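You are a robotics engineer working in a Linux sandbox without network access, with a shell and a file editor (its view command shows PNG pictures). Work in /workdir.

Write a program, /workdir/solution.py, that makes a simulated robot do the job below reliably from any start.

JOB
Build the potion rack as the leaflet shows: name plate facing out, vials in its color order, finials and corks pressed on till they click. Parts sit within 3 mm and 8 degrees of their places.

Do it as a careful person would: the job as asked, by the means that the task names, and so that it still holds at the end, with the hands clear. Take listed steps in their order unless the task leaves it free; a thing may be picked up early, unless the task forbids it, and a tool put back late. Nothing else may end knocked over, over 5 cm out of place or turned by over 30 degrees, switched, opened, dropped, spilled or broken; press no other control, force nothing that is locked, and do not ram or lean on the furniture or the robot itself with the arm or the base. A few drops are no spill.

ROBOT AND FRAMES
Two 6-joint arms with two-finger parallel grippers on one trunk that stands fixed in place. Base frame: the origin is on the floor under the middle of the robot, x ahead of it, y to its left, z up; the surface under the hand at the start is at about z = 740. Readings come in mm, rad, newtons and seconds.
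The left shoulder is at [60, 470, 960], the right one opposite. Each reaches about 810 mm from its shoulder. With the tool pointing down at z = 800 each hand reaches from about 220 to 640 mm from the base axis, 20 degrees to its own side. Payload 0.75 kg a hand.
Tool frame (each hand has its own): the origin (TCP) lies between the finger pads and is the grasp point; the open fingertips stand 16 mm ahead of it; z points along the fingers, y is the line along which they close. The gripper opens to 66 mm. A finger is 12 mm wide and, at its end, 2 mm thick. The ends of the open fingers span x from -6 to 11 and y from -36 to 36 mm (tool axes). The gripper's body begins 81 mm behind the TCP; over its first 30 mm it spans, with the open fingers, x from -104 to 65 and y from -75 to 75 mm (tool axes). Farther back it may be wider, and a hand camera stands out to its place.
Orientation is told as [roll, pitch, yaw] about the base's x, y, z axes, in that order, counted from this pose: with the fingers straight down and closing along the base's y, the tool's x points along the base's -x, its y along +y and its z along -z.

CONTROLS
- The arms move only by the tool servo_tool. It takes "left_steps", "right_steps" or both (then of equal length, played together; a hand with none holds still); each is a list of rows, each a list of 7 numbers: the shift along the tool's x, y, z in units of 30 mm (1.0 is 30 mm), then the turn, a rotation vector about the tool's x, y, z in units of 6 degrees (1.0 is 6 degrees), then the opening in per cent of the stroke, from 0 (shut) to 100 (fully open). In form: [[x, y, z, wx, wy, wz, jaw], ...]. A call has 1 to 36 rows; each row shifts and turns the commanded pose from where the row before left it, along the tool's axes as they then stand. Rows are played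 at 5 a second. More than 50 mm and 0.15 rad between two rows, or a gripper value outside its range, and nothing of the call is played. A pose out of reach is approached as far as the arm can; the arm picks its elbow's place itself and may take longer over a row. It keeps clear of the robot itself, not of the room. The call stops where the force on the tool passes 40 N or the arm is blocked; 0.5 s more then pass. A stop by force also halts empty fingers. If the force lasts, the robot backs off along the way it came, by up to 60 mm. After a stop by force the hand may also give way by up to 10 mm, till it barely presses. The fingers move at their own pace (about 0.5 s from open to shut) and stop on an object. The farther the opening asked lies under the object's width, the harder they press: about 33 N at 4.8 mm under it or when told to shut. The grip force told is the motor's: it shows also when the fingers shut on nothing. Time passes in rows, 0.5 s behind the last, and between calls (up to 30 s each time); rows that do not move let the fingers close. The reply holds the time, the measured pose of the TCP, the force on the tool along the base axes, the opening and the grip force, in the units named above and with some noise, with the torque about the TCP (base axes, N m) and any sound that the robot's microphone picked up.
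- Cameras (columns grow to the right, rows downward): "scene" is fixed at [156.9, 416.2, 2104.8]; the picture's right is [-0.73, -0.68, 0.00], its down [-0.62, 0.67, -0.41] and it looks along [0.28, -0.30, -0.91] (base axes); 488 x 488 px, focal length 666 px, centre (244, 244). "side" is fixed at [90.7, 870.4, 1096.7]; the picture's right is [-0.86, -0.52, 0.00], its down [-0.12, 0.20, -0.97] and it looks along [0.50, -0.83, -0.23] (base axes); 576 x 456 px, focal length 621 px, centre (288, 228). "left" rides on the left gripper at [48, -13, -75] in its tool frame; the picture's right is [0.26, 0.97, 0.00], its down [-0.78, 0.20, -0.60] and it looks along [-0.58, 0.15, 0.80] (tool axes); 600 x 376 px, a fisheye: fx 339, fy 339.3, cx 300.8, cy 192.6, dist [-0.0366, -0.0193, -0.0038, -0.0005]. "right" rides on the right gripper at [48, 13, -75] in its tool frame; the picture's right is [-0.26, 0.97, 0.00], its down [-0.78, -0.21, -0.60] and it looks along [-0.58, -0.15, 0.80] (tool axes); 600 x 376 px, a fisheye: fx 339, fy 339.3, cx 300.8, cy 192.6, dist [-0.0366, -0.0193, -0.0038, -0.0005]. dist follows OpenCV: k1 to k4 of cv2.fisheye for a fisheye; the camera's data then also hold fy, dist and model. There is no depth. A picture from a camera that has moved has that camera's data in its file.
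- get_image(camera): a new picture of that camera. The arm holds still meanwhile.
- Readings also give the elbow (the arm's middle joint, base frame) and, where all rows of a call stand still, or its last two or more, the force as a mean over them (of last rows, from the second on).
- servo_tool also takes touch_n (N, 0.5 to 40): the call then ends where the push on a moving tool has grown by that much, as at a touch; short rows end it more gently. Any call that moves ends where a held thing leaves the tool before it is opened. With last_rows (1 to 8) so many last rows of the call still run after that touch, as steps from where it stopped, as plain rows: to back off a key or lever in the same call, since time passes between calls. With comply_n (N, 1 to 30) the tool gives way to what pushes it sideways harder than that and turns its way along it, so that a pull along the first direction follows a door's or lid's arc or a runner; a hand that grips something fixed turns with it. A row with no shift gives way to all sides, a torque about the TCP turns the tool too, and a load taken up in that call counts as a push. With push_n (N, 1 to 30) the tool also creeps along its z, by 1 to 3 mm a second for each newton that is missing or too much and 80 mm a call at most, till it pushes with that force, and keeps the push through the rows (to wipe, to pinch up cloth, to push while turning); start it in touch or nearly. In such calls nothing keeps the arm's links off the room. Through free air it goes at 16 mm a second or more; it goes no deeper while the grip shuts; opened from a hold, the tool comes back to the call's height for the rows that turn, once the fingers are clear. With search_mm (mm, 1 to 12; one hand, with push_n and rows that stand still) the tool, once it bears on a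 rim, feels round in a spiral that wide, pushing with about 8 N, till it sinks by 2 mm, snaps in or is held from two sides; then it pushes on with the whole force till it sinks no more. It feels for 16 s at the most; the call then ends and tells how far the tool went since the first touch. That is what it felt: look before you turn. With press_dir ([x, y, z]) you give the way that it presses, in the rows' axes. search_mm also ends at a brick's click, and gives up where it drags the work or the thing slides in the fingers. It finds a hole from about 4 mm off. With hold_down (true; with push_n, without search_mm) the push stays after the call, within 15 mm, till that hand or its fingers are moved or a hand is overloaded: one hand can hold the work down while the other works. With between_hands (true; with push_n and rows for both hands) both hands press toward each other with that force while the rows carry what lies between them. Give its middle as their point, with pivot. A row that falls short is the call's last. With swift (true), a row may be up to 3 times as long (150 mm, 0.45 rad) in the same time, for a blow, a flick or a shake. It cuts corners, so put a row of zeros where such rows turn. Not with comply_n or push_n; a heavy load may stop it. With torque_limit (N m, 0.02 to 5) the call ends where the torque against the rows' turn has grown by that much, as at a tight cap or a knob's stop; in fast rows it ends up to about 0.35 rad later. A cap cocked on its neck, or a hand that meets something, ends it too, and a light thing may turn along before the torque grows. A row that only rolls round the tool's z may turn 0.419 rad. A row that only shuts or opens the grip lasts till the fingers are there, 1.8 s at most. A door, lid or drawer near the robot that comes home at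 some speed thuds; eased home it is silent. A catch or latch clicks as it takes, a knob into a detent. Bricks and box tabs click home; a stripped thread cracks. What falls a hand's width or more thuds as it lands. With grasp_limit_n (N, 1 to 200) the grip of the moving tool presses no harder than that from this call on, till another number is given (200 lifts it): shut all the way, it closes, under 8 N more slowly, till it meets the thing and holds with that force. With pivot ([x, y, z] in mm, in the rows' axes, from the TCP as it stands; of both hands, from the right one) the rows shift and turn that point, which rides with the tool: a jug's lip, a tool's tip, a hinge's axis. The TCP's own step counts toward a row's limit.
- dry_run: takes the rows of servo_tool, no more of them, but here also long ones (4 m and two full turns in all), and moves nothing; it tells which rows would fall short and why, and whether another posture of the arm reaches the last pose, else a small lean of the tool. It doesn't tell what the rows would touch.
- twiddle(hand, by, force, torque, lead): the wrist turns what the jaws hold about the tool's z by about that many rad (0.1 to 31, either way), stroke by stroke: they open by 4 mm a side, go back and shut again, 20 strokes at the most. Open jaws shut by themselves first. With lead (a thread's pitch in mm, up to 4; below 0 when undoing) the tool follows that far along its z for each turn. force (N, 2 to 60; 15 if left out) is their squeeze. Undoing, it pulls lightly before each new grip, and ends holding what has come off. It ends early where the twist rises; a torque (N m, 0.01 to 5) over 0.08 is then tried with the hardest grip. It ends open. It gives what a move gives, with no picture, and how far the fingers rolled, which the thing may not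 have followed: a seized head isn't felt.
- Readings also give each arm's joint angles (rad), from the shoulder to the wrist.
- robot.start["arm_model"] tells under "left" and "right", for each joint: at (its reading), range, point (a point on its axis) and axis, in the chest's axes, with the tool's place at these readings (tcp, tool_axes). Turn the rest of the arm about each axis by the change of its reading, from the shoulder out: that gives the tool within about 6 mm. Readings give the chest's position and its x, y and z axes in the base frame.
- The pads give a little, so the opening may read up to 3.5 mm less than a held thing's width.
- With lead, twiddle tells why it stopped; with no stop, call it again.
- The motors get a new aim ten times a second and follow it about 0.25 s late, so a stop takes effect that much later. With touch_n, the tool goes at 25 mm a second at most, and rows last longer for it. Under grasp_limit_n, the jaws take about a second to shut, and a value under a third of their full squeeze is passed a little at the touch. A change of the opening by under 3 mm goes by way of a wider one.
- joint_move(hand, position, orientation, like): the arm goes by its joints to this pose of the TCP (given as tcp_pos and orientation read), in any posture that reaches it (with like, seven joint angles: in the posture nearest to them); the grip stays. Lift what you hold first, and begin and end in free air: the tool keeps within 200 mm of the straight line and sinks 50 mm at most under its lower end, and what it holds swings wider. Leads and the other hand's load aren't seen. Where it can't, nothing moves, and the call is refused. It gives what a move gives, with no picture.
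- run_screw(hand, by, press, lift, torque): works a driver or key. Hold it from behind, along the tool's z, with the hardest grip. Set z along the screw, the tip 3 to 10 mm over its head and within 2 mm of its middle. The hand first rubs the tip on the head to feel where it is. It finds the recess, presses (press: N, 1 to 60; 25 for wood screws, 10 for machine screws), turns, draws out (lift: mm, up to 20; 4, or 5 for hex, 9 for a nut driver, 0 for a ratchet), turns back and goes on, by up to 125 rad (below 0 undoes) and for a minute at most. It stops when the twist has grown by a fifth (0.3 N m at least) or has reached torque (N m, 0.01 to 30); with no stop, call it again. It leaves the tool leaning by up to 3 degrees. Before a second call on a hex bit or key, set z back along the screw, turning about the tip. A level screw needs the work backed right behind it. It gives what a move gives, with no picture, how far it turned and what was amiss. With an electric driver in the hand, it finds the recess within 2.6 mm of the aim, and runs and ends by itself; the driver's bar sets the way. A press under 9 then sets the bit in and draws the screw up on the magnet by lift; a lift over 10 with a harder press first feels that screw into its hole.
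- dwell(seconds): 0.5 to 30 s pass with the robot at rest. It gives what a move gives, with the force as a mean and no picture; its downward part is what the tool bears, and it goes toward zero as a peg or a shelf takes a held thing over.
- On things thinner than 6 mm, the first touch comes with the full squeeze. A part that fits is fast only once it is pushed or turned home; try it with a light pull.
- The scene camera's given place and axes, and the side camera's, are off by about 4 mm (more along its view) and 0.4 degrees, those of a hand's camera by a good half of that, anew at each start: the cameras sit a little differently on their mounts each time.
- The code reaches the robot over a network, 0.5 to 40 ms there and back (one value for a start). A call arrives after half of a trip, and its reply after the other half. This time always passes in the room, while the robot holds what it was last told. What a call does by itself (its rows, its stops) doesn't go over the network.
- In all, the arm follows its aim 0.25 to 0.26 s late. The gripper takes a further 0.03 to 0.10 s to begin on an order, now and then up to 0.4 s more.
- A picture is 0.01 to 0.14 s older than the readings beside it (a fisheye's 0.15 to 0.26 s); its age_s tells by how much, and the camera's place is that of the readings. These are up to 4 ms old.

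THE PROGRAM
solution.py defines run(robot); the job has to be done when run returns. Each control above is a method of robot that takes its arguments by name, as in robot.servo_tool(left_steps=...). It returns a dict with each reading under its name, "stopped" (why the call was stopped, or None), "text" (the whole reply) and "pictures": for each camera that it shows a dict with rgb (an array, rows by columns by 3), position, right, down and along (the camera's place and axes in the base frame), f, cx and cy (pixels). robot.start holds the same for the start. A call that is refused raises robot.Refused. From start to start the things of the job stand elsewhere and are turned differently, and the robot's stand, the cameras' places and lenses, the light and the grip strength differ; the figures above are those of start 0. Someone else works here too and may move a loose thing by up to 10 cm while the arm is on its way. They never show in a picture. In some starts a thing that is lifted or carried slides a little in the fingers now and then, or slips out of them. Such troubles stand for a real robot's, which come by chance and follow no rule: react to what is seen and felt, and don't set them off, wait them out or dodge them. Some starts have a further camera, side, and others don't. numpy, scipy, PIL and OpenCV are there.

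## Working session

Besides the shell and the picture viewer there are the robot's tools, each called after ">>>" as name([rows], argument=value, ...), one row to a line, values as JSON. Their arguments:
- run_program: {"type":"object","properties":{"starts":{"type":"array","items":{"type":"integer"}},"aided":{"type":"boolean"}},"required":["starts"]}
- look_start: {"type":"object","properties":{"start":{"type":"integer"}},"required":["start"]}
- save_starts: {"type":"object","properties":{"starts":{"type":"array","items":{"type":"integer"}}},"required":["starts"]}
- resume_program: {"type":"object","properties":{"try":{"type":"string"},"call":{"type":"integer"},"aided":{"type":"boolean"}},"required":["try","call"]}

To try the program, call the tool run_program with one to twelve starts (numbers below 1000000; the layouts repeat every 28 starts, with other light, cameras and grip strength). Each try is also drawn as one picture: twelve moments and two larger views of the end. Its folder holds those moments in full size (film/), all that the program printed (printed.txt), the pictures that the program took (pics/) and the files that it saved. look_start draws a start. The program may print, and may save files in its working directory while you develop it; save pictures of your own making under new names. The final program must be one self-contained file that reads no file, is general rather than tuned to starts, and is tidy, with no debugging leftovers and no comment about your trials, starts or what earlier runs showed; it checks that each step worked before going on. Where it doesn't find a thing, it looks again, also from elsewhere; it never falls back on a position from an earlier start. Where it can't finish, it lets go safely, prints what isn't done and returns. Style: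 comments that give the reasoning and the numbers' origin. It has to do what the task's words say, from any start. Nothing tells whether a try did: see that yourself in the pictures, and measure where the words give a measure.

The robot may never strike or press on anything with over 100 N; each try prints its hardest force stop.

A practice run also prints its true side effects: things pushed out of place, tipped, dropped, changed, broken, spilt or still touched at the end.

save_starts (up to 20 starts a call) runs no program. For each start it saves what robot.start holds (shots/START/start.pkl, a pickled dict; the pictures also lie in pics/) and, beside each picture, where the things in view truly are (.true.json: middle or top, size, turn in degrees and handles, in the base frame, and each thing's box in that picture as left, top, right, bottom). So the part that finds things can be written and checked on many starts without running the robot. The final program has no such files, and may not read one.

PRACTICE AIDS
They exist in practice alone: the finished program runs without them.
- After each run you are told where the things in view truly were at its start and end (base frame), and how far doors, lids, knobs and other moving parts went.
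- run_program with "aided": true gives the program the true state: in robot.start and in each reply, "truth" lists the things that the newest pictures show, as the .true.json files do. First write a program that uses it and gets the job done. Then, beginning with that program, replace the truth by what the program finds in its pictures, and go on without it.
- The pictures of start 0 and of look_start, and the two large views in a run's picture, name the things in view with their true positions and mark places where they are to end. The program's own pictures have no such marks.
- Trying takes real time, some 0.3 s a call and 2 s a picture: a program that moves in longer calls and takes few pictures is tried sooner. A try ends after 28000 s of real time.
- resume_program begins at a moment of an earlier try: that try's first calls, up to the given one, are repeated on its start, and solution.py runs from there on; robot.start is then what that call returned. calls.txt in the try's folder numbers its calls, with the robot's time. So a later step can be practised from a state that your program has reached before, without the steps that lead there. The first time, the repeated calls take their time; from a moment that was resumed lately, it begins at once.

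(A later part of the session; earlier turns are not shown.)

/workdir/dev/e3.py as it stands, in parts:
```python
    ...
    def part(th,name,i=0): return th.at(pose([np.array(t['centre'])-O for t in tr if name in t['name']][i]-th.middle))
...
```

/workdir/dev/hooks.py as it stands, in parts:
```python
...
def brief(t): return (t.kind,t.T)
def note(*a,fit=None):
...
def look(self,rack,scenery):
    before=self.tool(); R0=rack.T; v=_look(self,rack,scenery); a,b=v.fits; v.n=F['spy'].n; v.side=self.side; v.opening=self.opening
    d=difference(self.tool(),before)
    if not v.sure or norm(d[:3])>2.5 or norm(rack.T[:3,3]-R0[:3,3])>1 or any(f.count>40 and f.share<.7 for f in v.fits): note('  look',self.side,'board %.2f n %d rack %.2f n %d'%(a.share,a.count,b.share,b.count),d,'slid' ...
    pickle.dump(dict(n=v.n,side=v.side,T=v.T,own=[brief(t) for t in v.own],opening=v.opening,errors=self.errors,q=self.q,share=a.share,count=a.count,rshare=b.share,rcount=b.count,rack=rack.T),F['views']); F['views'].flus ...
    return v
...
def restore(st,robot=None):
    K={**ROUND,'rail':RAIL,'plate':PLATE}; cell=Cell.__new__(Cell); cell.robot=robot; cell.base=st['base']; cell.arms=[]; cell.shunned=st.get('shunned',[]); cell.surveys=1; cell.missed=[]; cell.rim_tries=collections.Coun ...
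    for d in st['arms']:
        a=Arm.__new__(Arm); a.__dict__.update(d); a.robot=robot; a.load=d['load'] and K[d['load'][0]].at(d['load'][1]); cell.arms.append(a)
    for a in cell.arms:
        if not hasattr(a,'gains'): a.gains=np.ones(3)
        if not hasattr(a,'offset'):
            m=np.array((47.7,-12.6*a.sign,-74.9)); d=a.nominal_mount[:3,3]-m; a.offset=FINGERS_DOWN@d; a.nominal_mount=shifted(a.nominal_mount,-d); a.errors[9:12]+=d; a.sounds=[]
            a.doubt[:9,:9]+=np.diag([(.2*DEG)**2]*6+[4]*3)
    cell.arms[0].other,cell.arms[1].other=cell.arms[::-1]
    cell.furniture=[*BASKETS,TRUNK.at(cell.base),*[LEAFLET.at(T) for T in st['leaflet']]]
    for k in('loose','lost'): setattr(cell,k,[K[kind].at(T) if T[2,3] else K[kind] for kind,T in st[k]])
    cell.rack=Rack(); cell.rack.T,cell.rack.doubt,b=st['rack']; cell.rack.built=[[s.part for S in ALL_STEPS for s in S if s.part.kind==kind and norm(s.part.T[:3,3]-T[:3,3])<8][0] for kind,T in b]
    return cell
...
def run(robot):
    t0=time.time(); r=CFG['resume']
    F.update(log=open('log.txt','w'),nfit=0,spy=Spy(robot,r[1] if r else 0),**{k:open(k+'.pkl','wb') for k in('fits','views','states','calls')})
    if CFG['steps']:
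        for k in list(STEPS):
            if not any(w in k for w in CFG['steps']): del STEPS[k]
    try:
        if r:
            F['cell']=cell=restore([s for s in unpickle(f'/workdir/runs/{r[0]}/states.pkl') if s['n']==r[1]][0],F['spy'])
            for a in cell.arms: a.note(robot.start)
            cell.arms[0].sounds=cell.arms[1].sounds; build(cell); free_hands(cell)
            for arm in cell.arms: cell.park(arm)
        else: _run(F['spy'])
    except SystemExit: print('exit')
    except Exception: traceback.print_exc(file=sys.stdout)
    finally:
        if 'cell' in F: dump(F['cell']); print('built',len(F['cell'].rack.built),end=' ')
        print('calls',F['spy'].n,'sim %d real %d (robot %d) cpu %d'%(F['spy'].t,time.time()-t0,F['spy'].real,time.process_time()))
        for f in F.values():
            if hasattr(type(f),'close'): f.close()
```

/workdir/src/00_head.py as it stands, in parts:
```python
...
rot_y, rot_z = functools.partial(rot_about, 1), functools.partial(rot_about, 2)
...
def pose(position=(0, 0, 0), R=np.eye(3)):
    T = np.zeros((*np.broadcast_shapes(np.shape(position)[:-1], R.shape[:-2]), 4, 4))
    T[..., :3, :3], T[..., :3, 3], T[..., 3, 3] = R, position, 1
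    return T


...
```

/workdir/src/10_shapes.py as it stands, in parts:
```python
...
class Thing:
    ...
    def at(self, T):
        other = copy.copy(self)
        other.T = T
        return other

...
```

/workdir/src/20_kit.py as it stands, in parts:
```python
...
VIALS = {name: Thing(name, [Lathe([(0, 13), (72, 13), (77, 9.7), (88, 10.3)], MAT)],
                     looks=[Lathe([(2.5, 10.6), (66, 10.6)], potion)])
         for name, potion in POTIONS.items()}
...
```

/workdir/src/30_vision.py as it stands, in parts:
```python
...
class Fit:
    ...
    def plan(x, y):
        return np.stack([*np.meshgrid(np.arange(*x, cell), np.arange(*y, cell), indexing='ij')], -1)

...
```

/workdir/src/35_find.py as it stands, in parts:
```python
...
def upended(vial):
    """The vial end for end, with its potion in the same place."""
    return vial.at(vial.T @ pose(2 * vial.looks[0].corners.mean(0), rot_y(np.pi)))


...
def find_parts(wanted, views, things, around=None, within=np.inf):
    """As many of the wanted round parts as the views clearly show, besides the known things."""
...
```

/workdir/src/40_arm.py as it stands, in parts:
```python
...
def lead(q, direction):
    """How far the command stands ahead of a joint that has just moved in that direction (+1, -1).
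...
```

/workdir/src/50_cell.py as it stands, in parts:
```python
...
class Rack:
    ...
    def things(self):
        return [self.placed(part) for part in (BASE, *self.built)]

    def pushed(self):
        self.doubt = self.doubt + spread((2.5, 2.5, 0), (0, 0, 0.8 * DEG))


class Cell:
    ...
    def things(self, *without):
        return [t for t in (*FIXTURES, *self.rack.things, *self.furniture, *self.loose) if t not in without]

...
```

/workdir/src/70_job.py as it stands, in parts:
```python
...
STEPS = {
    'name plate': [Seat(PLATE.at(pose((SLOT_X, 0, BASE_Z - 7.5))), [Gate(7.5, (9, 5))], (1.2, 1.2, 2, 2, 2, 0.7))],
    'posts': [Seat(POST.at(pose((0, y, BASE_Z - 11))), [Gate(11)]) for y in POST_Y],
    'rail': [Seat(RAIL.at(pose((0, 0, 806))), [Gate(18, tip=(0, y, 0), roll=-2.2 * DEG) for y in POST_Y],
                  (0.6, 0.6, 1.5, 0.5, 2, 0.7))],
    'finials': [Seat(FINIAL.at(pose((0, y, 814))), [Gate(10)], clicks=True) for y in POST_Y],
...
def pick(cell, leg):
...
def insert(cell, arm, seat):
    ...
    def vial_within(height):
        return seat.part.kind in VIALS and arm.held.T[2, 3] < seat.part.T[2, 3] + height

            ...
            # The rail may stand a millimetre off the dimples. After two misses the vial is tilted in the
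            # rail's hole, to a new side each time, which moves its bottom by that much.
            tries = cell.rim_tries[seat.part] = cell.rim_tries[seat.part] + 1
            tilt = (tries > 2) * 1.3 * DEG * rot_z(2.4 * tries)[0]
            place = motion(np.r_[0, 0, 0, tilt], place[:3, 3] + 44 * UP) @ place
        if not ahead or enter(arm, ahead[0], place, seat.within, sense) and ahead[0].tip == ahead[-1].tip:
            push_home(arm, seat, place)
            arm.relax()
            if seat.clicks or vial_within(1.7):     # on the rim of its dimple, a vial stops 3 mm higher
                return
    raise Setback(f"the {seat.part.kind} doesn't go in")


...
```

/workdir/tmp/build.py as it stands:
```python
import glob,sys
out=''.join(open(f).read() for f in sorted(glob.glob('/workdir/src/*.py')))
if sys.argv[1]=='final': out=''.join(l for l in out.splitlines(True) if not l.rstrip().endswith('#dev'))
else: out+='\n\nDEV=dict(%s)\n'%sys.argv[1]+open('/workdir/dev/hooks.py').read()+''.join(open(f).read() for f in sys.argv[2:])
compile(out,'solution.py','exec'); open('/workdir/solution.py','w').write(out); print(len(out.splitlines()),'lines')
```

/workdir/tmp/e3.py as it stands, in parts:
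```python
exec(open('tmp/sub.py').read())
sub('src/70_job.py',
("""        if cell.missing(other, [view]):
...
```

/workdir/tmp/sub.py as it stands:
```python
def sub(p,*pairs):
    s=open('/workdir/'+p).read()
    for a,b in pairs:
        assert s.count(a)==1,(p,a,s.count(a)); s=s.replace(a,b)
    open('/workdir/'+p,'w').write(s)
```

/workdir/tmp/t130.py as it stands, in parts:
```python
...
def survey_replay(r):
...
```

```bash
cd /workdir && cat > tmp/e4.py <<'EOF'
exec(open('tmp/sub.py').read())
sub('src/70_job.py',
("""            if seat.clicks or vial_within(1.7):     # on the rim of its dimple, a vial stops 3 mm higher
                return
""","""            # On the rim of its dimple a vial stops 3 mm higher. On its head it stops 20 mm higher, and
            # is left for a look.
            if seat.clicks or vial_within(1.7) or vial_within(24) and not vial_within(15):
                return
"""))
sub('dev/hooks.py',("            for a in cell.arms: a.note(robot.start)\n","""            for a in cell.arms:
                a.note(robot.start)
                if a.aim is None: a.aim,a.jaw=a.q+lead(a.q,0),a.opening
"""))
EOF
python3 tmp/e4.py && cat > tmp/t142.py <<'EOF'
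exec(open('/workdir/tmp/t130.py').read().split("if __name__")[0])
r='029_start194'; cell,V,rest=survey_replay(r); N=lambda f:int(os.path.basename(f).split('_')[0])
cell.rack.built=[s.part for k,S in STEPS.items() for s in S if k not in('purple vial','corks')]
cell.loose=[p for p in cell.loose if p.kind=='cork']; W={}; brief=lambda t:(t.kind,t.T); out=open(f'/workdir/runs/{r}/states.pkl','wb')
def dump(n):
    arms=[{k:v for k,v in a.__dict__.items() if k not in('robot','reply','other','leg')}|dict(aim=None) for a in cell.arms]
    pickle.dump(dict(n=n,base=cell.base,shunned=[],arms=arms,leaflet=[t.T for t in cell.furniture if t.kind=='leaflet'],rack=(cell.rack.T,cell.rack.doubt,[brief(t) for t in cell.rack.built]),**{k:[brief(t) for t in getattr(cell,k)] for k in('loose','lost')}),out)
def see(lo,hi):
    for f in rest:
        if lo<N(f)<=hi:
            arm=cell.arms['right' in os.path.basename(f)]; cell.robot.f=f; cell.rack.pushed(); W[N(f)]=arm.look(cell.rack,[*cell.furniture,*cell.loose])
see(440,509)
p=find_parts([VIALS['purple']],[W[506],W[509]],cell.things(),np.array([33,379,753]),140)[0]; print(p.centre,p.axis)
cell.loose.append(upended(p)); dump(459); cell.loose.pop()
see(730,760); print(cell.rack.T[:2,3])
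q=find_parts([VIALS['purple']],[W[n] for n in(739,743,746,749)],cell.things(),np.array([5,-86,800]),140); print([(t.centre,t.axis) for t in q])
cell.loose+=q; leg=plan(cell,q,STEPS['purple vial']); print(leg and (leg.cost,leg.arm.side,leg.site.part.axis,leg.site.part.centre,leg.pick[:3,2],leg.put[:3,2])); dump(707)
cell.loose.pop(); p=VIALS['purple'].at(pose((-115.5,2.8,751+88),rot_y(np.pi))); cell.loose.append(p); leg=plan(cell,[p],STEPS['purple vial']); print(leg and (leg.cost,leg.arm.side,leg.site.part.axis,leg.site.part.centre,leg.pick[:3,2],leg.put[:3,2]))
EOF
OMP_NUM_THREADS=1 timeout 560 python3 tmp/t142.py && python3 tmp/build.py "resume=('029_start194',459),setbacks=12"
```

```text
[ 51.89 379.47 752.71] [-0.02  1.   -0.04]
[4.06 4.74]
[(array([  3.56, -79.58, 811.02]), array([-0.06,  0.07, -1.  ]))]
(np.float64(17.91533427296616), 'left', array([-0., -1.,  0.]), array([-114.,    0.,  764.]), array([ 0.27, -0.58, -0.77]), array([-0.  , -0.71, -0.71]))
(np.float64(14.249107385435925), 'left', array([-0., -1.,  0.]), array([-114.,    0.,  764.]), array([ 0.  , -0.71, -0.71]), array([-0.  , -0.71, -0.71]))
2353 lines
```

>>> resume_program(try="029_start194", call=459, aided=true)

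```text
start 194: the program ran to its end; ended at 1395 s after 242 calls; force stops 0; side effects: none; picture: runs/031_start194/film.png
truly, at the start (base frame, mm): name plate middle [570.0, -220.0, 771.0], turned -90.0 degrees; rack rail middle [600.0, 10.0, 765.0], turned -90.0 degrees; turned post middle [300.0, 88.0, 773.0], turned -108.0 degrees; turned post middle [653.0, 285.0, 773.0], turned 161.0 degrees; red vial middle [399.0, 335.0, 784.0], turned -180.0 degrees; yellow vial middle [341.0, 202.0, 795.0], turned 15.0 degrees; green vial middle [528.0, 206.0, 795.0], turned 141.0 degrees; blue vial middle [388.0, 19.0, 795.0], turned -147.0 degrees; purple vial middle [513.0, 364.0, 753.0], turned -180.0 degrees; acorn finial middle [367.0, -93.0, 766.0], turned -76.0 degrees; acorn finial middle [570.0, -338.0, 766.0], turned 76.0 degrees; cork stopper middle [333.0, -168.0, 763.0], turned 144.0 degrees; cork stopper middle [428.0, -264.0, 763.0], turned -130.0 degrees; cork stopper middle [378.0, -133.0, 763.0], turned -96.0 degrees; cork stopper middle [637.0, -205.0, 763.0], turned -142.0 degrees; cork stopper middle [542.0, -200.0, 763.0], turned 11.0 degrees
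truly, at the end (base frame, mm): name plate middle [439.0, -15.0, 779.0], turned -90.0 degrees; rack rail middle [479.0, -16.0, 809.0], turned -90.0 degrees; turned post middle [479.0, 106.0, 791.0], turned -4.0 degrees; turned post middle [479.0, -138.0, 791.0], turned 14.0 degrees; red vial middle [478.0, 70.0, 809.0], turned 78.0 degrees; yellow vial middle [479.0, 27.0, 809.0], turned -117.0 degrees; green vial middle [479.0, -16.0, 809.0], turned 15.0 degrees; blue vial middle [479.0, -59.0, 809.0], turned -100.0 degrees; purple vial middle [480.0, -101.0, 809.0], turned -79.0 degrees; acorn finial middle [479.0, -138.0, 829.0], turned -100.0 degrees; acorn finial middle [479.0, 106.0, 829.0], turned -180.0 degrees; cork stopper middle [478.0, 70.0, 855.0], turned 89.0 degrees; cork stopper middle [479.0, -59.0, 855.0], turned -114.0 degrees; cork stopper middle [479.0, 27.0, 855.0], turned -97.0 degrees; cork stopper middle [479.0, -16.0, 855.0], turned -126.0 degrees; cork stopper middle [480.0, -101.0, 855.0], turned 163.0 degrees
purple vial: the purple is no longer where it was
purple vial: the purple wasn't held as planned
built 16 calls 701 sim 1394 real 533 (robot 434) cpu 98
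```

```bash
cd /workdir; grep -v -E 'look|TEXT' runs/031_start194/log.txt | awk '/== PLAN cork/{exit} 1' | cut -c1-165; python3 tmp/build.py "setbacks=14"
```

```text
 459     0 == PLAN purple [52.3 360.0 753.6] tilt 87 left cost 8.4 pick [52.8 339.5 763.8] h91 t27 put [-114.0 9.3 815.9] h-90 t59 spot 10.3s
 462   890 confirm purple fit#0 [462] share 0.70 n 69 [0.6 -0.1 0.2 | 1.2 -0.0 -1.0] | est-true [1.0 -20.1 0.7] tilt 90
 464   894 at [-0.6 1.2 -0.6 | 0.5 0.6 0.1]
 465   895 gripped 24.50 | est-true [0.3 -20.1 0.7] tilt 90
 473   916 measure purple 1 fit#1 [473] share 0.82 n 63 [-0.1 -0.9 -0.6 | 1.5 0.0 0.0] in hand [-51.1 -0.3 39.0]
 473   916 is [3.8 -0.5 31.3 | 1.2 -0.8 -0.0] True | est-true [0.2 -0.4 19.3] tilt 178
 476   921 set [4.6 -8.1 18.5 | -2.4 -0.8 -0.0] [-3.3 4.6 15.9] | est-true [1.9 -3.9 17.9] tilt 175
 478   924 == PLAN purple [-109.1 -8.9 795.0] tilt 2 right cost 0.0 pick [-110.4 -4.9 822.8] h-72 t2 put [1.1 -88.5 838.0] h0 t0 SEAT 3.1s
 482   938 !! SETBACK the purple is no longer where it was
 493   961   neck purple -1.40 1.42
 493   961    recovered; lost []
 493   961 == PLAN purple [-110.4 -1.3 795.0] tilt 179 right cost 13.9 pick [-114.2 0.6 784.5] h-26 t45 put [-114.0 -226.5 768.2] h-90 t45 spot 24.4s
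 497  1000 confirm purple fit#2 [497] share 0.83 n 89 [-0.8 -0.1 0.0 | -0.0 0.0 0.0] | est-true [-1.2 -0.4 0.0] tilt 180
 498  1004 at [0.7 1.0 -0.3 | 0.2 -0.1 -0.2]
 499  1005 gripped 24.00 | est-true [-0.5 -0.1 0.1] tilt 179
 507  1018 measure purple 0
 507  1018 is [0.1 -1.4 28.6 | -0.5 0.0 -0.3] True | est-true [-0.2 -1.4 -0.1] tilt 89
 510  1022 set [1.3 -0.0 -0.4 | 0.1 -0.0 0.3] [-2.3 -2.6 -0.6] | est-true [0.2 -1.0 -0.4] tilt 90
 512  1025 !! SETBACK the purple wasn't held as planned
 524  1050   neck purple 0.87 -1.34
 524  1050    recovered; lost []
 524  1050 == PLAN purple [-118.3 -215.2 764.3] tilt 89 right cost 4.5 pick [-118.7 -242.6 768.8] h89 t44 put [-0.8 -90.9 837.5] h88 t45 SEAT 5.8s
 527  1063 confirm purple fit#3 [527] share 1.00 n 119 [-0.5 -0.6 0.4 | -1.3 0.0 0.5] | est-true [0.2 -0.8 0.7] tilt 90
 529  1067 at [0.6 0.1 -1.1 | 0.5 0.0 -0.1]
 530  1068 gripped 24.60 | est-true [0.1 -1.6 0.8] tilt 90
 542  1097 measure purple 2 fit#4 [539, 542] share 0.90 n 156 [-0.4 1.6 -0.2 | -2.0 -0.0 0.0] in hand [46.1 -0.8 51.2]
 542  1097 is [-1.0 -1.8 71.4 | -2.3 0.8 -0.0] rack [-0.7 -0.7 0.0 | 0.0 -0.0 -0.1] | est-true [0.7 -0.7 0.3] tilt 2
 545  1102 hover [-0.7 -1.1 -2.8 | -0.3 -1.1 1.6]
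 546  1104 slid [1.8 -3.3 -5.3] [-2.4 0.3 3.1]
 547  1105 dip [-1.9 -3.2 -14.8] [-2.5 -0.1 1.9] True
 548  1108 down [1.9 0.1 -0.5 | 0.1 -0.1 -0.1] [0.9 -0.4 0.5]
 549  1110 down [0.9 1.4 2.6 | 0.5 0.4 -0.5] [0.0 -1.7 5.9]
 550  1111 press 3 [0.1 0.1 -0.7 | 0.1 0.4 -0.2] [-0.4 -0.8 6.6]
 557  1117   ends 0.96 0.77 0.01 1.37
 557  1117 left purple rack [-0.4 -0.3 0.0 | 0.0 -0.0 -0.1] fit#5 [555, 557] share 0.85 n 70 [0.1 -0.3 -0.9 | 0.8 0.1 -0.0] | est-true [0.6 -0.6 0.1] tilt 0
2353 lines
```

>>> run_program(starts=[197,199,201,204,206,209,211,219,220,221,222,223], aided=true)

```text
start 197: the program ran to its end; ended at 1228 s after 638 calls; force stops 0; side effects: none; picture: runs/032_start197/film.png
truly, at the start (base frame, mm): name plate middle [520.0, -170.0, 771.0], turned -90.0 degrees; rack rail middle [550.0, 60.0, 765.0], turned -90.0 degrees; turned post middle [425.0, 396.0, 773.0], turned -155.0 degrees; turned post middle [611.0, 355.0, 773.0], turned -87.0 degrees; red vial middle [332.0, 278.0, 795.0], turned -51.0 degrees; yellow vial middle [252.0, 221.0, 784.0], turned 146.0 degrees; green vial middle [479.0, 261.0, 795.0], turned -57.0 degrees; blue vial middle [326.0, 424.0, 784.0], turned 174.0 degrees; purple vial middle [316.0, 190.0, 795.0], turned -101.0 degrees; acorn finial middle [317.0, -114.0, 766.0], turned 35.0 degrees; acorn finial middle [626.0, -153.0, 752.0], turned 95.0 degrees; cork stopper middle [296.0, -278.0, 763.0], turned -49.0 degrees; cork stopper middle [329.0, 26.0, 763.0], turned 24.0 degrees; cork stopper middle [611.0, -179.0, 752.0], turned 173.0 degrees; cork stopper middle [236.0, -157.0, 752.0], turned -124.0 degrees; cork stopper middle [464.0, -344.0, 752.0], turned 81.0 degrees
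truly, at the end (base frame, mm): name plate middle [390.0, 35.0, 779.0], turned -90.0 degrees; rack rail middle [430.0, 35.0, 809.0], turned -90.0 degrees; turned post middle [430.0, -87.0, 791.0], turned 101.0 degrees; turned post middle [430.0, 157.0, 791.0], turned -130.0 degrees; red vial middle [431.0, 121.0, 809.0], turned 131.0 degrees; yellow vial middle [430.0, 78.0, 809.0], turned -30.0 degrees; green vial middle [430.0, 35.0, 809.0], turned 175.0 degrees; blue vial middle [430.0, -8.0, 809.0], turned 33.0 degrees; purple vial middle [430.0, -50.0, 809.0], turned 133.0 degrees; acorn finial middle [430.0, -87.0, 829.0], turned -105.0 degrees; acorn finial middle [430.0, 157.0, 829.0], turned 59.0 degrees; cork stopper middle [430.0, -50.0, 855.0], turned 148.0 degrees; cork stopper middle [430.0, 35.0, 855.0], turned 103.0 degrees; cork stopper middle [431.0, 121.0, 855.0], turned 28.0 degrees; cork stopper middle [430.0, 78.0, 855.0], turned -164.0 degrees; cork stopper middle [430.0, -8.0, 855.0], turned 140.0 degrees
finials: the cork is no longer where it was
The rack is built.
built 16 calls 638 sim 1228 real 1689 (robot 1296) cpu 238

start 199: the program ran to its end; ended at 1198 s after 669 calls; force stops 0; side effects: none; picture: runs/032_start199/film.png
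truly, at the start (base frame, mm): name plate middle [520.0, -170.0, 771.0], turned -90.0 degrees; rack rail middle [550.0, 60.0, 765.0], turned -90.0 degrees; turned post middle [321.0, 375.0, 773.0], turned 119.0 degrees; turned post middle [604.0, 344.0, 773.0], turned 115.0 degrees; red vial middle [248.0, 118.0, 784.0], turned 34.0 degrees; yellow vial middle [500.0, 172.0, 795.0], turned -18.0 degrees; green vial middle [292.0, 210.0, 795.0], turned 106.0 degrees; blue vial middle [252.0, 58.0, 784.0], turned -18.0 degrees; purple vial middle [563.0, 269.0, 795.0], turned 102.0 degrees; acorn finial middle [282.0, -52.0, 766.0], turned -45.0 degrees; acorn finial middle [625.0, -233.0, 755.0], turned -148.0 degrees; cork stopper middle [584.0, -136.0, 763.0], turned -117.0 degrees; cork stopper middle [575.0, -293.0, 763.0], turned -128.0 degrees; cork stopper middle [269.0, -315.0, 752.0], turned -143.0 degrees; cork stopper middle [280.0, -154.0, 763.0], turned -56.0 degrees; cork stopper middle [400.0, -311.0, 752.0], turned -120.0 degrees
truly, at the end (base frame, mm): name plate middle [389.0, 34.0, 779.0], turned -90.0 degrees; rack rail middle [429.0, 34.0, 809.0], turned -90.0 degrees; turned post middle [429.0, -88.0, 791.0], turned 7.0 degrees; turned post middle [429.0, 157.0, 791.0], turned 34.0 degrees; red vial middle [429.0, 120.0, 809.0], turned 100.0 degrees; yellow vial middle [429.0, 78.0, 809.0], turned 41.0 degrees; green vial middle [429.0, 35.0, 809.0], turned -14.0 degrees; blue vial middle [429.0, -8.0, 809.0], turned 7.0 degrees; purple vial middle [428.0, -52.0, 809.0], turned -23.0 degrees; acorn finial middle [429.0, 157.0, 829.0], turned 22.0 degrees; acorn finial middle [429.0, -88.0, 829.0], turned 110.0 degrees; cork stopper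 middle [429.0, 78.0, 855.0], turned -65.0 degrees; cork stopper middle [429.0, 120.0, 855.0], turned -127.0 degrees; cork stopper middle [429.0, 35.0, 855.0], turned -166.0 degrees; cork stopper middle [429.0, -8.0, 855.0], turned -61.0 degrees; cork stopper middle [428.0, -52.0, 855.0], turned 170.0 degrees
name plate: the plate has slipped too far in the fingers
The rack is built.
built 16 calls 669 sim 1198 real 1643 (robot 1362) cpu 152

start 201: the program ran to its end; ended at 1442 s after 843 calls; force stops 0; side effects: none; picture: runs/032_start201/film.png
truly, at the start (base frame, mm): name plate middle [620.0, -270.0, 771.0], turned -90.0 degrees; rack rail middle [650.0, -40.0, 765.0], turned -90.0 degrees; turned post middle [367.0, -49.0, 773.0], turned 99.0 degrees; turned post middle [345.0, 127.0, 773.0], turned 166.0 degrees; red vial middle [638.0, 145.0, 795.0], turned 72.0 degrees; yellow vial middle [361.0, 207.0, 784.0], turned 75.0 degrees; green vial middle [559.0, 316.0, 753.0], turned 2.0 degrees; blue vial middle [498.0, 321.0, 753.0], turned -2.0 degrees; purple vial middle [395.0, 309.0, 784.0], turned 107.0 degrees; acorn finial middle [433.0, -29.0, 766.0], turned 134.0 degrees; acorn finial middle [420.0, -214.0, 766.0], turned -68.0 degrees; cork stopper middle [487.0, -430.0, 752.0], turned 121.0 degrees; cork stopper middle [342.0, -117.0, 752.0], turned -118.0 degrees; cork stopper middle [378.0, -276.0, 763.0], turned 65.0 degrees; cork stopper middle [569.0, -443.0, 752.0], turned -89.0 degrees; cork stopper middle [600.0, -190.0, 763.0], turned -70.0 degrees
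truly, at the end (base frame, mm): name plate middle [489.0, -63.0, 779.0], turned -90.0 degrees; rack rail middle [529.0, -63.0, 809.0], turned -90.0 degrees; turned post middle [529.0, -186.0, 791.0], turned 55.0 degrees; turned post middle [528.0, 58.0, 791.0], turned 85.0 degrees; red vial middle [529.0, 23.0, 809.0], turned 57.0 degrees; yellow vial middle [528.0, -21.0, 809.0], turned -133.0 degrees; green vial middle [529.0, -63.0, 809.0], turned -41.0 degrees; blue vial middle [529.0, -107.0, 809.0], turned 41.0 degrees; purple vial middle [529.0, -150.0, 809.0], turned -2.0 degrees; acorn finial middle [529.0, -186.0, 829.0], turned 124.0 degrees; acorn finial middle [528.0, 58.0, 829.0], turned -101.0 degrees; cork stopper middle [529.0, -107.0, 855.0], turned 62.0 degrees; cork stopper middle [529.0, -63.0, 855.0], turned -130.0 degrees; cork stopper middle [529.0, -150.0, 855.0], turned 101.0 degrees; cork stopper middle [528.0, -21.0, 855.0], turned -71.0 degrees; cork stopper middle [529.0, 23.0, 855.0], turned -101.0 degrees
red vial: the red has slipped too far in the fingers
red vial: the red isn't home yet
yellow vial: the yellow is no longer where it was
blue vial: the right arm stopped: stopped in row 12 (right hand): the held thing left the tool; the commanded pose is now the measured one
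The rack is built.
built 16 calls 843 sim 1441 real 1934 (robot 1582) cpu 205

start 204: the program ran to its end; ended at 1252 s after 690 calls; force stops 0; side effects: none; picture: runs/032_start204/film.png
truly, at the start (base frame, mm): name plate middle [570.0, -220.0, 771.0], turned -90.0 degrees; rack rail middle [600.0, 10.0, 765.0], turned -90.0 degrees; turned post middle [337.0, 202.0, 784.0], turned 27.0 degrees; turned post middle [393.0, 46.0, 784.0], turned 47.0 degrees; red vial middle [556.0, 233.0, 795.0], turned 81.0 degrees; yellow vial middle [382.0, -20.0, 795.0], turned 177.0 degrees; green vial middle [609.0, 180.0, 795.0], turned -23.0 degrees; blue vial middle [688.0, 260.0, 784.0], turned -165.0 degrees; purple vial middle [299.0, 243.0, 784.0], turned 98.0 degrees; acorn finial middle [317.0, -388.0, 755.0], turned -88.0 degrees; acorn finial middle [429.0, -332.0, 766.0], turned -29.0 degrees; cork stopper middle [500.0, -385.0, 752.0], turned -123.0 degrees; cork stopper middle [327.0, -336.0, 763.0], turned 16.0 degrees; cork stopper middle [428.0, -381.0, 752.0], turned 51.0 degrees; cork stopper middle [313.0, -72.0, 752.0], turned -59.0 degrees; cork stopper middle [359.0, -139.0, 763.0], turned 113.0 degrees
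truly, at the end (base frame, mm): name plate middle [440.0, -14.0, 779.0], turned -90.0 degrees; rack rail middle [480.0, -15.0, 809.0], turned -90.0 degrees; turned post middle [480.0, -137.0, 791.0], turned 38.0 degrees; turned post middle [479.0, 107.0, 791.0], turned -39.0 degrees; red vial middle [479.0, 72.0, 809.0], turned -14.0 degrees; yellow vial middle [480.0, 28.0, 809.0], turned 98.0 degrees; green vial middle [479.0, -15.0, 809.0], turned -124.0 degrees; blue vial middle [479.0, -58.0, 809.0], turned 146.0 degrees; purple vial middle [480.0, -100.0, 809.0], turned 164.0 degrees; acorn finial middle [480.0, -137.0, 829.0], turned -140.0 degrees; acorn finial middle [479.0, 107.0, 829.0], turned -138.0 degrees; cork stopper middle [480.0, 28.0, 855.0], turned -119.0 degrees; cork stopper middle [479.0, -58.0, 855.0], turned 31.0 degrees; cork stopper middle [480.0, -100.0, 855.0], turned -148.0 degrees; cork stopper middle [479.0, 72.0, 855.0], turned -71.0 degrees; cork stopper middle [479.0, -15.0, 855.0], turned 146.0 degrees
The rack is built.
built 16 calls 690 sim 1251 real 1707 (robot 1344) cpu 188

start 206: the program ran to its end; ended at 1252 s after 703 calls; force stops 0; side effects: none; picture: runs/032_start206/film.png
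truly, at the start (base frame, mm): name plate middle [570.0, -170.0, 771.0], turned -90.0 degrees; rack rail middle [600.0, 60.0, 765.0], turned -90.0 degrees; turned post middle [313.0, 188.0, 773.0], turned 98.0 degrees; turned post middle [319.0, 239.0, 773.0], turned 54.0 degrees; red vial middle [331.0, 134.0, 795.0], turned 45.0 degrees; yellow vial middle [330.0, 60.0, 795.0], turned 148.0 degrees; green vial middle [676.0, 342.0, 784.0], turned 37.0 degrees; blue vial middle [308.0, 301.0, 784.0], turned -157.0 degrees; purple vial middle [380.0, 27.0, 795.0], turned -108.0 degrees; acorn finial middle [474.0, -214.0, 766.0], turned -135.0 degrees; acorn finial middle [448.0, -328.0, 755.0], turned -133.0 degrees; cork stopper middle [512.0, -166.0, 763.0], turned -150.0 degrees; cork stopper middle [350.0, -170.0, 763.0], turned -109.0 degrees; cork stopper middle [348.0, -110.0, 763.0], turned 58.0 degrees; cork stopper middle [376.0, -51.0, 763.0], turned 112.0 degrees; cork stopper middle [682.0, -112.0, 752.0], turned -100.0 degrees
truly, at the end (base frame, mm): name plate middle [441.0, 35.0, 779.0], turned -90.0 degrees; rack rail middle [481.0, 34.0, 809.0], turned -90.0 degrees; turned post middle [480.0, -87.0, 791.0], turned 34.0 degrees; turned post middle [481.0, 157.0, 791.0], turned -30.0 degrees; red vial middle [481.0, 122.0, 809.0], turned 29.0 degrees; yellow vial middle [481.0, 77.0, 809.0], turned 43.0 degrees; green vial middle [482.0, 35.0, 809.0], turned -35.0 degrees; blue vial middle [480.0, -9.0, 809.0], turned 59.0 degrees; purple vial middle [481.0, -51.0, 809.0], turned -84.0 degrees; acorn finial middle [481.0, 157.0, 829.0], turned -13.0 degrees; acorn finial middle [480.0, -87.0, 829.0], turned 70.0 degrees; cork stopper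 middle [481.0, -51.0, 855.0], turned -111.0 degrees; cork stopper middle [480.0, -9.0, 855.0], turned -109.0 degrees; cork stopper middle [481.0, 77.0, 855.0], turned 42.0 degrees; cork stopper middle [481.0, 122.0, 855.0], turned 43.0 degrees; cork stopper middle [482.0, 35.0, 855.0], turned 110.0 degrees
rail: the left arm stopped: stopped in row 13 (left hand): the held thing left the tool; the commanded pose is now the measured one
corks: the cork was not caught
The rack is built.
built 16 calls 703 sim 1251 real 1764 (robot 1386) cpu 212

start 209: the program ran to its end; ended at 1283 s after 700 calls; force stops 0; side effects: none; picture: runs/032_start209/film.png
truly, at the start (base frame, mm): name plate middle [570.0, -220.0, 771.0], turned -90.0 degrees; rack rail middle [600.0, 10.0, 765.0], turned -90.0 degrees; turned post middle [291.0, 186.0, 773.0], turned 84.0 degrees; turned post middle [466.0, 232.0, 784.0], turned -147.0 degrees; red vial middle [314.0, 339.0, 784.0], turned 4.0 degrees; yellow vial middle [364.0, 1.0, 795.0], turned 166.0 degrees; green vial middle [356.0, 45.0, 795.0], turned 178.0 degrees; blue vial middle [535.0, 199.0, 795.0], turned -73.0 degrees; purple vial middle [331.0, 238.0, 795.0], turned 154.0 degrees; acorn finial middle [347.0, -136.0, 766.0], turned 90.0 degrees; acorn finial middle [349.0, -245.0, 766.0], turned -66.0 degrees; cork stopper middle [322.0, -386.0, 752.0], turned 9.0 degrees; cork stopper middle [371.0, -371.0, 752.0], turned -163.0 degrees; cork stopper middle [422.0, -374.0, 752.0], turned 134.0 degrees; cork stopper middle [341.0, -178.0, 763.0], turned -176.0 degrees; cork stopper middle [543.0, -93.0, 763.0], turned 175.0 degrees
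truly, at the end (base frame, mm): name plate middle [440.0, -16.0, 779.0], turned -90.0 degrees; rack rail middle [480.0, -16.0, 809.0], turned -90.0 degrees; turned post middle [480.0, 106.0, 791.0], turned 40.0 degrees; turned post middle [479.0, -138.0, 791.0], turned -84.0 degrees; red vial middle [480.0, 70.0, 809.0], turned -101.0 degrees; yellow vial middle [480.0, 28.0, 809.0], turned 57.0 degrees; green vial middle [479.0, -16.0, 809.0], turned 170.0 degrees; blue vial middle [479.0, -59.0, 809.0], turned 167.0 degrees; purple vial middle [480.0, -102.0, 809.0], turned -68.0 degrees; acorn finial middle [480.0, 106.0, 829.0], turned 123.0 degrees; acorn finial middle [479.0, -138.0, 829.0], turned -90.0 degrees; cork stopper middle [480.0, 70.0, 855.0], turned 135.0 degrees; cork stopper middle [479.0, -59.0, 855.0], turned 173.0 degrees; cork stopper middle [480.0, -102.0, 855.0], turned 149.0 degrees; cork stopper middle [479.0, -16.0, 855.0], turned 115.0 degrees; cork stopper middle [480.0, 28.0, 855.0], turned 135.0 degrees
yellow vial: the yellow isn't home yet
purple vial: the purple wasn't held as planned
corks: the cork was not caught
The rack is built.
built 16 calls 700 sim 1283 real 1734 (robot 1379) cpu 196

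start 211: the program ran to its end; ended at 1240 s after 680 calls; force stops 0; side effects: none; picture: runs/032_start211/film.png
truly, at the start (base frame, mm): name plate middle [570.0, -220.0, 771.0], turned -90.0 degrees; rack rail middle [600.0, 10.0, 765.0], turned -90.0 degrees; turned post middle [376.0, 203.0, 784.0], turned 28.0 degrees; turned post middle [289.0, 150.0, 773.0], turned -20.0 degrees; red vial middle [396.0, 55.0, 795.0], turned 169.0 degrees; yellow vial middle [400.0, 351.0, 784.0], turned 3.0 degrees; green vial middle [542.0, 134.0, 795.0], turned -88.0 degrees; blue vial middle [515.0, 340.0, 784.0], turned 63.0 degrees; purple vial middle [474.0, 155.0, 795.0], turned 118.0 degrees; acorn finial middle [431.0, -232.0, 766.0], turned -63.0 degrees; acorn finial middle [370.0, -49.0, 766.0], turned 102.0 degrees; cork stopper middle [300.0, -294.0, 752.0], turned 92.0 degrees; cork stopper middle [383.0, -108.0, 763.0], turned 13.0 degrees; cork stopper middle [534.0, -263.0, 763.0], turned 172.0 degrees; cork stopper middle [685.0, -292.0, 752.0], turned 75.0 degrees; cork stopper middle [382.0, -174.0, 763.0], turned -11.0 degrees
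truly, at the end (base frame, mm): name plate middle [442.0, -15.0, 779.0], turned -90.0 degrees; rack rail middle [482.0, -16.0, 809.0], turned -90.0 degrees; turned post middle [482.0, 107.0, 791.0], turned 73.0 degrees; turned post middle [481.0, -137.0, 791.0], turned 5.0 degrees; red vial middle [481.0, 70.0, 809.0], turned 51.0 degrees; yellow vial middle [481.0, 27.0, 809.0], turned -108.0 degrees; green vial middle [482.0, -16.0, 809.0], turned -87.0 degrees; blue vial middle [481.0, -58.0, 809.0], turned -53.0 degrees; purple vial middle [480.0, -102.0, 809.0], turned -168.0 degrees; acorn finial middle [481.0, -137.0, 829.0], turned -91.0 degrees; acorn finial middle [482.0, 107.0, 829.0], turned -171.0 degrees; cork stopper middle [481.0, 27.0, 855.0], turned 99.0 degrees; cork stopper middle [482.0, -16.0, 855.0], turned 48.0 degrees; cork stopper middle [480.0, -102.0, 855.0], turned -136.0 degrees; cork stopper middle [481.0, 70.0, 855.0], turned 149.0 degrees; cork stopper middle [481.0, -58.0, 855.0], turned -45.0 degrees
The rack is built.
built 16 calls 680 sim 1239 real 1732 (robot 1333) cpu 208

start 219: the program ran to its end; ended at 1138 s after 667 calls; force stops 0; side effects: none; picture: runs/032_start219/film.png
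truly, at the start (base frame, mm): name plate middle [570.0, -220.0, 771.0], turned -90.0 degrees; rack rail middle [600.0, 10.0, 765.0], turned -90.0 degrees; turned post middle [311.0, 169.0, 773.0], turned 44.0 degrees; turned post middle [563.0, 205.0, 784.0], turned -98.0 degrees; red vial middle [332.0, 344.0, 784.0], turned -167.0 degrees; yellow vial middle [301.0, 98.0, 784.0], turned -130.0 degrees; green vial middle [616.0, 220.0, 795.0], turned 26.0 degrees; blue vial middle [427.0, 167.0, 795.0], turned -77.0 degrees; purple vial middle [411.0, 349.0, 784.0], turned 52.0 degrees; acorn finial middle [409.0, -258.0, 766.0], turned -146.0 degrees; acorn finial middle [380.0, -70.0, 766.0], turned 71.0 degrees; cork stopper middle [329.0, -232.0, 763.0], turned -71.0 degrees; cork stopper middle [531.0, -340.0, 763.0], turned -37.0 degrees; cork stopper middle [304.0, -343.0, 752.0], turned -55.0 degrees; cork stopper middle [612.0, -211.0, 763.0], turned 89.0 degrees; cork stopper middle [608.0, -269.0, 763.0], turned -93.0 degrees
truly, at the end (base frame, mm): name plate middle [440.0, -14.0, 779.0], turned -90.0 degrees; rack rail middle [480.0, -14.0, 809.0], turned -90.0 degrees; turned post middle [480.0, 108.0, 791.0], turned -25.0 degrees; turned post middle [480.0, -136.0, 791.0], turned -84.0 degrees; red vial middle [481.0, 72.0, 809.0], turned 58.0 degrees; yellow vial middle [480.0, 28.0, 809.0], turned 112.0 degrees; green vial middle [479.0, -14.0, 809.0], turned -89.0 degrees; blue vial middle [480.0, -57.0, 809.0], turned 157.0 degrees; purple vial middle [480.0, -101.0, 809.0], turned 119.0 degrees; acorn finial middle [480.0, 108.0, 829.0], turned -58.0 degrees; acorn finial middle [480.0, -136.0, 829.0], turned 29.0 degrees; cork stopper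 middle [480.0, 28.0, 855.0], turned -84.0 degrees; cork stopper middle [480.0, -57.0, 855.0], turned -11.0 degrees; cork stopper middle [481.0, 72.0, 855.0], turned -104.0 degrees; cork stopper middle [479.0, -14.0, 855.0], turned 108.0 degrees; cork stopper middle [480.0, -101.0, 855.0], turned -54.0 degrees
The rack is built.
built 16 calls 667 sim 1138 real 1583 (robot 1291) cpu 152

start 220: the program ran to its end; ended at 1115 s after 611 calls; force stops 0; side effects: none; picture: runs/032_start220/film.png
truly, at the start (base frame, mm): name plate middle [570.0, -220.0, 771.0], turned -90.0 degrees; rack rail middle [600.0, 10.0, 765.0], turned -90.0 degrees; turned post middle [316.0, 249.0, 773.0], turned -134.0 degrees; turned post middle [619.0, 228.0, 784.0], turned 150.0 degrees; red vial middle [383.0, 53.0, 795.0], turned -26.0 degrees; yellow vial middle [365.0, 310.0, 795.0], turned 176.0 degrees; green vial middle [684.0, 230.0, 784.0], turned -31.0 degrees; blue vial middle [395.0, -42.0, 795.0], turned -166.0 degrees; purple vial middle [306.0, 346.0, 784.0], turned 105.0 degrees; acorn finial middle [293.0, 73.0, 755.0], turned 36.0 degrees; acorn finial middle [517.0, -344.0, 766.0], turned -122.0 degrees; cork stopper middle [635.0, -168.0, 763.0], turned 175.0 degrees; cork stopper middle [315.0, -165.0, 752.0], turned -15.0 degrees; cork stopper middle [676.0, -303.0, 752.0], turned -1.0 degrees; cork stopper middle [314.0, -361.0, 752.0], turned 9.0 degrees; cork stopper middle [446.0, -203.0, 763.0], turned 161.0 degrees
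truly, at the end (base frame, mm): name plate middle [440.0, -13.0, 779.0], turned -90.0 degrees; rack rail middle [480.0, -13.0, 809.0], turned -90.0 degrees; turned post middle [479.0, 109.0, 791.0], turned 169.0 degrees; turned post middle [480.0, -135.0, 791.0], turned -45.0 degrees; red vial middle [480.0, 72.0, 809.0], turned -132.0 degrees; yellow vial middle [480.0, 30.0, 809.0], turned 66.0 degrees; green vial middle [479.0, -13.0, 809.0], turned -87.0 degrees; blue vial middle [480.0, -56.0, 809.0], turned 158.0 degrees; purple vial middle [479.0, -99.0, 809.0], turned 93.0 degrees; acorn finial middle [479.0, 109.0, 829.0], turned -179.0 degrees; acorn finial middle [480.0, -135.0, 829.0], turned -149.0 degrees; cork stopper middle [479.0, -13.0, 855.0], turned -170.0 degrees; cork stopper middle [480.0, 72.0, 855.0], turned 54.0 degrees; cork stopper middle [480.0, 30.0, 855.0], turned -6.0 degrees; cork stopper middle [479.0, -99.0, 855.0], turned 59.0 degrees; cork stopper middle [480.0, -56.0, 855.0], turned 123.0 degrees
The rack is built.
built 16 calls 611 sim 1115 real 1556 (robot 1222) cpu 155

start 221: the program ran to its end; ended at 1150 s after 618 calls; force stops 0; side effects: none; picture: runs/032_start221/film.png
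truly, at the start (base frame, mm): name plate middle [570.0, -220.0, 771.0], turned -90.0 degrees; rack rail middle [600.0, 10.0, 765.0], turned -90.0 degrees; turned post middle [328.0, 198.0, 784.0], turned 57.0 degrees; turned post middle [447.0, 366.0, 773.0], turned 174.0 degrees; red vial middle [297.0, 257.0, 784.0], turned 50.0 degrees; yellow vial middle [288.0, 360.0, 753.0], turned 3.0 degrees; green vial middle [505.0, 231.0, 795.0], turned 120.0 degrees; blue vial middle [383.0, -29.0, 795.0], turned -90.0 degrees; purple vial middle [338.0, 45.0, 795.0], turned 42.0 degrees; acorn finial middle [368.0, -135.0, 766.0], turned 45.0 degrees; acorn finial middle [335.0, -76.0, 766.0], turned 158.0 degrees; cork stopper middle [681.0, -339.0, 752.0], turned -97.0 degrees; cork stopper middle [401.0, -393.0, 752.0], turned 50.0 degrees; cork stopper middle [545.0, -149.0, 763.0], turned -131.0 degrees; cork stopper middle [657.0, -190.0, 752.0], turned -94.0 degrees; cork stopper middle [626.0, -277.0, 763.0], turned -37.0 degrees
truly, at the end (base frame, mm): name plate middle [441.0, -15.0, 779.0], turned -90.0 degrees; rack rail middle [481.0, -16.0, 809.0], turned -90.0 degrees; turned post middle [481.0, 107.0, 791.0], turned -24.0 degrees; turned post middle [480.0, -137.0, 791.0], turned 44.0 degrees; red vial middle [481.0, 70.0, 809.0], turned -80.0 degrees; yellow vial middle [481.0, 27.0, 809.0], turned 146.0 degrees; green vial middle [480.0, -15.0, 809.0], turned -9.0 degrees; blue vial middle [480.0, -59.0, 809.0], turned -57.0 degrees; purple vial middle [480.0, -102.0, 809.0], turned 77.0 degrees; acorn finial middle [480.0, -137.0, 829.0], turned 28.0 degrees; acorn finial middle [481.0, 107.0, 829.0], turned 175.0 degrees; cork stopper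 middle [481.0, 70.0, 855.0], turned -7.0 degrees; cork stopper middle [480.0, -102.0, 855.0], turned -174.0 degrees; cork stopper middle [480.0, -15.0, 855.0], turned 139.0 degrees; cork stopper middle [481.0, 27.0, 855.0], turned -31.0 degrees; cork stopper middle [480.0, -59.0, 855.0], turned -76.0 degrees
The rack is built.
built 16 calls 618 sim 1149 real 1556 (robot 1250) cpu 157

start 222: the program ran to its end; ended at 3194 s after 1966 calls; force stops 0; side effects: pr cork0 is still touched; picture: runs/032_start222/film.png
truly, at the start (base frame, mm): name plate middle [570.0, -220.0, 771.0], turned -90.0 degrees; rack rail middle [600.0, 10.0, 765.0], turned -90.0 degrees; turned post middle [300.0, 88.0, 773.0], turned -108.0 degrees; turned post middle [653.0, 285.0, 773.0], turned 161.0 degrees; red vial middle [399.0, 335.0, 784.0], turned -180.0 degrees; yellow vial middle [341.0, 202.0, 795.0], turned 15.0 degrees; green vial middle [528.0, 206.0, 795.0], turned 141.0 degrees; blue vial middle [388.0, 19.0, 795.0], turned -147.0 degrees; purple vial middle [513.0, 364.0, 753.0], turned -180.0 degrees; acorn finial middle [367.0, -93.0, 766.0], turned -76.0 degrees; acorn finial middle [570.0, -338.0, 766.0], turned 76.0 degrees; cork stopper middle [333.0, -168.0, 763.0], turned 143.0 degrees; cork stopper middle [428.0, -264.0, 763.0], turned -130.0 degrees; cork stopper middle [378.0, -133.0, 763.0], turned -96.0 degrees; cork stopper middle [637.0, -205.0, 763.0], turned -142.0 degrees; cork stopper middle [542.0, -200.0, 763.0], turned 11.0 degrees
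truly, at the end (base frame, mm): name plate middle [439.0, -12.0, 779.0], turned -90.0 degrees; rack rail middle [479.0, -14.0, 809.0], turned -90.0 degrees; turned post middle [479.0, 109.0, 791.0], turned 169.0 degrees; turned post middle [479.0, -135.0, 791.0], turned 169.0 degrees; red vial middle [478.0, 73.0, 809.0], turned 79.0 degrees; yellow vial middle [479.0, 30.0, 809.0], turned -101.0 degrees; green vial middle [480.0, -15.0, 811.0], turned 11.0 degrees; blue vial middle [479.0, -56.0, 809.0], turned -124.0 degrees; purple vial middle [479.0, -99.0, 809.0], turned 147.0 degrees; acorn finial middle [480.0, -136.0, 829.0], turned -135.0 degrees; acorn finial middle [479.0, 108.0, 829.0], turned -87.0 degrees; cork stopper middle [480.0, -12.0, 868.0], turned -129.0 degrees; cork stopper middle [479.0, -56.0, 855.0], turned -167.0 degrees; cork stopper middle [478.0, 73.0, 855.0], turned -128.0 degrees; cork stopper middle [479.0, 30.0, 855.0], turned -34.0 degrees; cork stopper middle [479.0, -99.0, 855.0], turned -157.0 degrees
yellow vial: the yellow is no longer where it was
purple vial: the purple was not caught
corks: the cork doesn't go in
corks: the cork doesn't go in
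corks: the cork doesn't go in
corks: the cork doesn't go in
corks: the cork doesn't go in
corks: the cork doesn't go in
corks: the cork doesn't go in
corks: the cork doesn't go in
corks: the cork doesn't go in
corks: the cork doesn't go in
corks: the cork doesn't go in
corks: the cork doesn't go in
corks: the cork doesn't go in
exit
built 15 calls 1966 sim 3194 real 4501 (robot 3772) cpu 538

start 223: the program ran to its end; ended at 3363 s after 2123 calls; force stops 0; side effects: pr cork3 is still touched; picture: runs/032_start223/film.png
truly, at the start (base frame, mm): name plate middle [570.0, -220.0, 771.0], turned -90.0 degrees; rack rail middle [600.0, 10.0, 765.0], turned -90.0 degrees; turned post middle [354.0, -16.0, 784.0], turned 7.0 degrees; turned post middle [361.0, 187.0, 784.0], turned 47.0 degrees; red vial middle [363.0, 33.0, 795.0], turned -94.0 degrees; yellow vial middle [291.0, 15.0, 784.0], turned 18.0 degrees; green vial middle [389.0, 341.0, 784.0], turned 28.0 degrees; blue vial middle [644.0, 282.0, 795.0], turned -19.0 degrees; purple vial middle [326.0, 331.0, 784.0], turned 119.0 degrees; acorn finial middle [460.0, -256.0, 766.0], turned 46.0 degrees; acorn finial middle [382.0, -83.0, 766.0], turned 150.0 degrees; cork stopper middle [307.0, -228.0, 752.0], turned 167.0 degrees; cork stopper middle [548.0, -142.0, 763.0], turned -17.0 degrees; cork stopper middle [544.0, -55.0, 763.0], turned 49.0 degrees; cork stopper middle [350.0, -371.0, 750.0], turned -175.0 degrees; cork stopper middle [625.0, -278.0, 763.0], turned 163.0 degrees
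truly, at the end (base frame, mm): name plate middle [439.0, -15.0, 779.0], turned -90.0 degrees; rack rail middle [480.0, -13.0, 809.0], turned -90.0 degrees; turned post middle [479.0, -136.0, 791.0], turned 78.0 degrees; turned post middle [480.0, 108.0, 791.0], turned -11.0 degrees; red vial middle [480.0, 72.0, 809.0], turned 123.0 degrees; yellow vial middle [480.0, 29.0, 809.0], turned -102.0 degrees; green vial middle [480.0, -14.0, 809.0], turned -79.0 degrees; blue vial middle [480.0, -55.0, 811.0], turned -102.0 degrees; purple vial middle [479.0, -100.0, 809.0], turned -70.0 degrees; acorn finial middle [481.0, 109.0, 829.0], turned 19.0 degrees; acorn finial middle [480.0, -135.0, 829.0], turned 24.0 degrees; cork stopper middle [480.0, -100.0, 855.0], turned 6.0 degrees; cork stopper middle [480.0, -14.0, 855.0], turned 3.0 degrees; cork stopper middle [480.0, 72.0, 855.0], turned 173.0 degrees; cork stopper middle [479.0, -54.0, 868.0], turned -164.0 degrees; cork stopper middle [480.0, 29.0, 855.0], turned 81.0 degrees
corks: the cork doesn't go in
corks: the cork doesn't go in
corks: the cork doesn't go in
corks: the cork doesn't go in
corks: the cork doesn't go in
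corks: the cork doesn't go in
corks: the cork doesn't go in
corks: the cork doesn't go in
corks: the cork doesn't go in
corks: the cork doesn't go in
corks: the cork doesn't go in
corks: the cork doesn't go in
corks: the cork doesn't go in
corks: the cork doesn't go in
corks: the cork doesn't go in
exit
built 15 calls 2123 sim 3363 real 4901 (robot 4192) cpu 524
```

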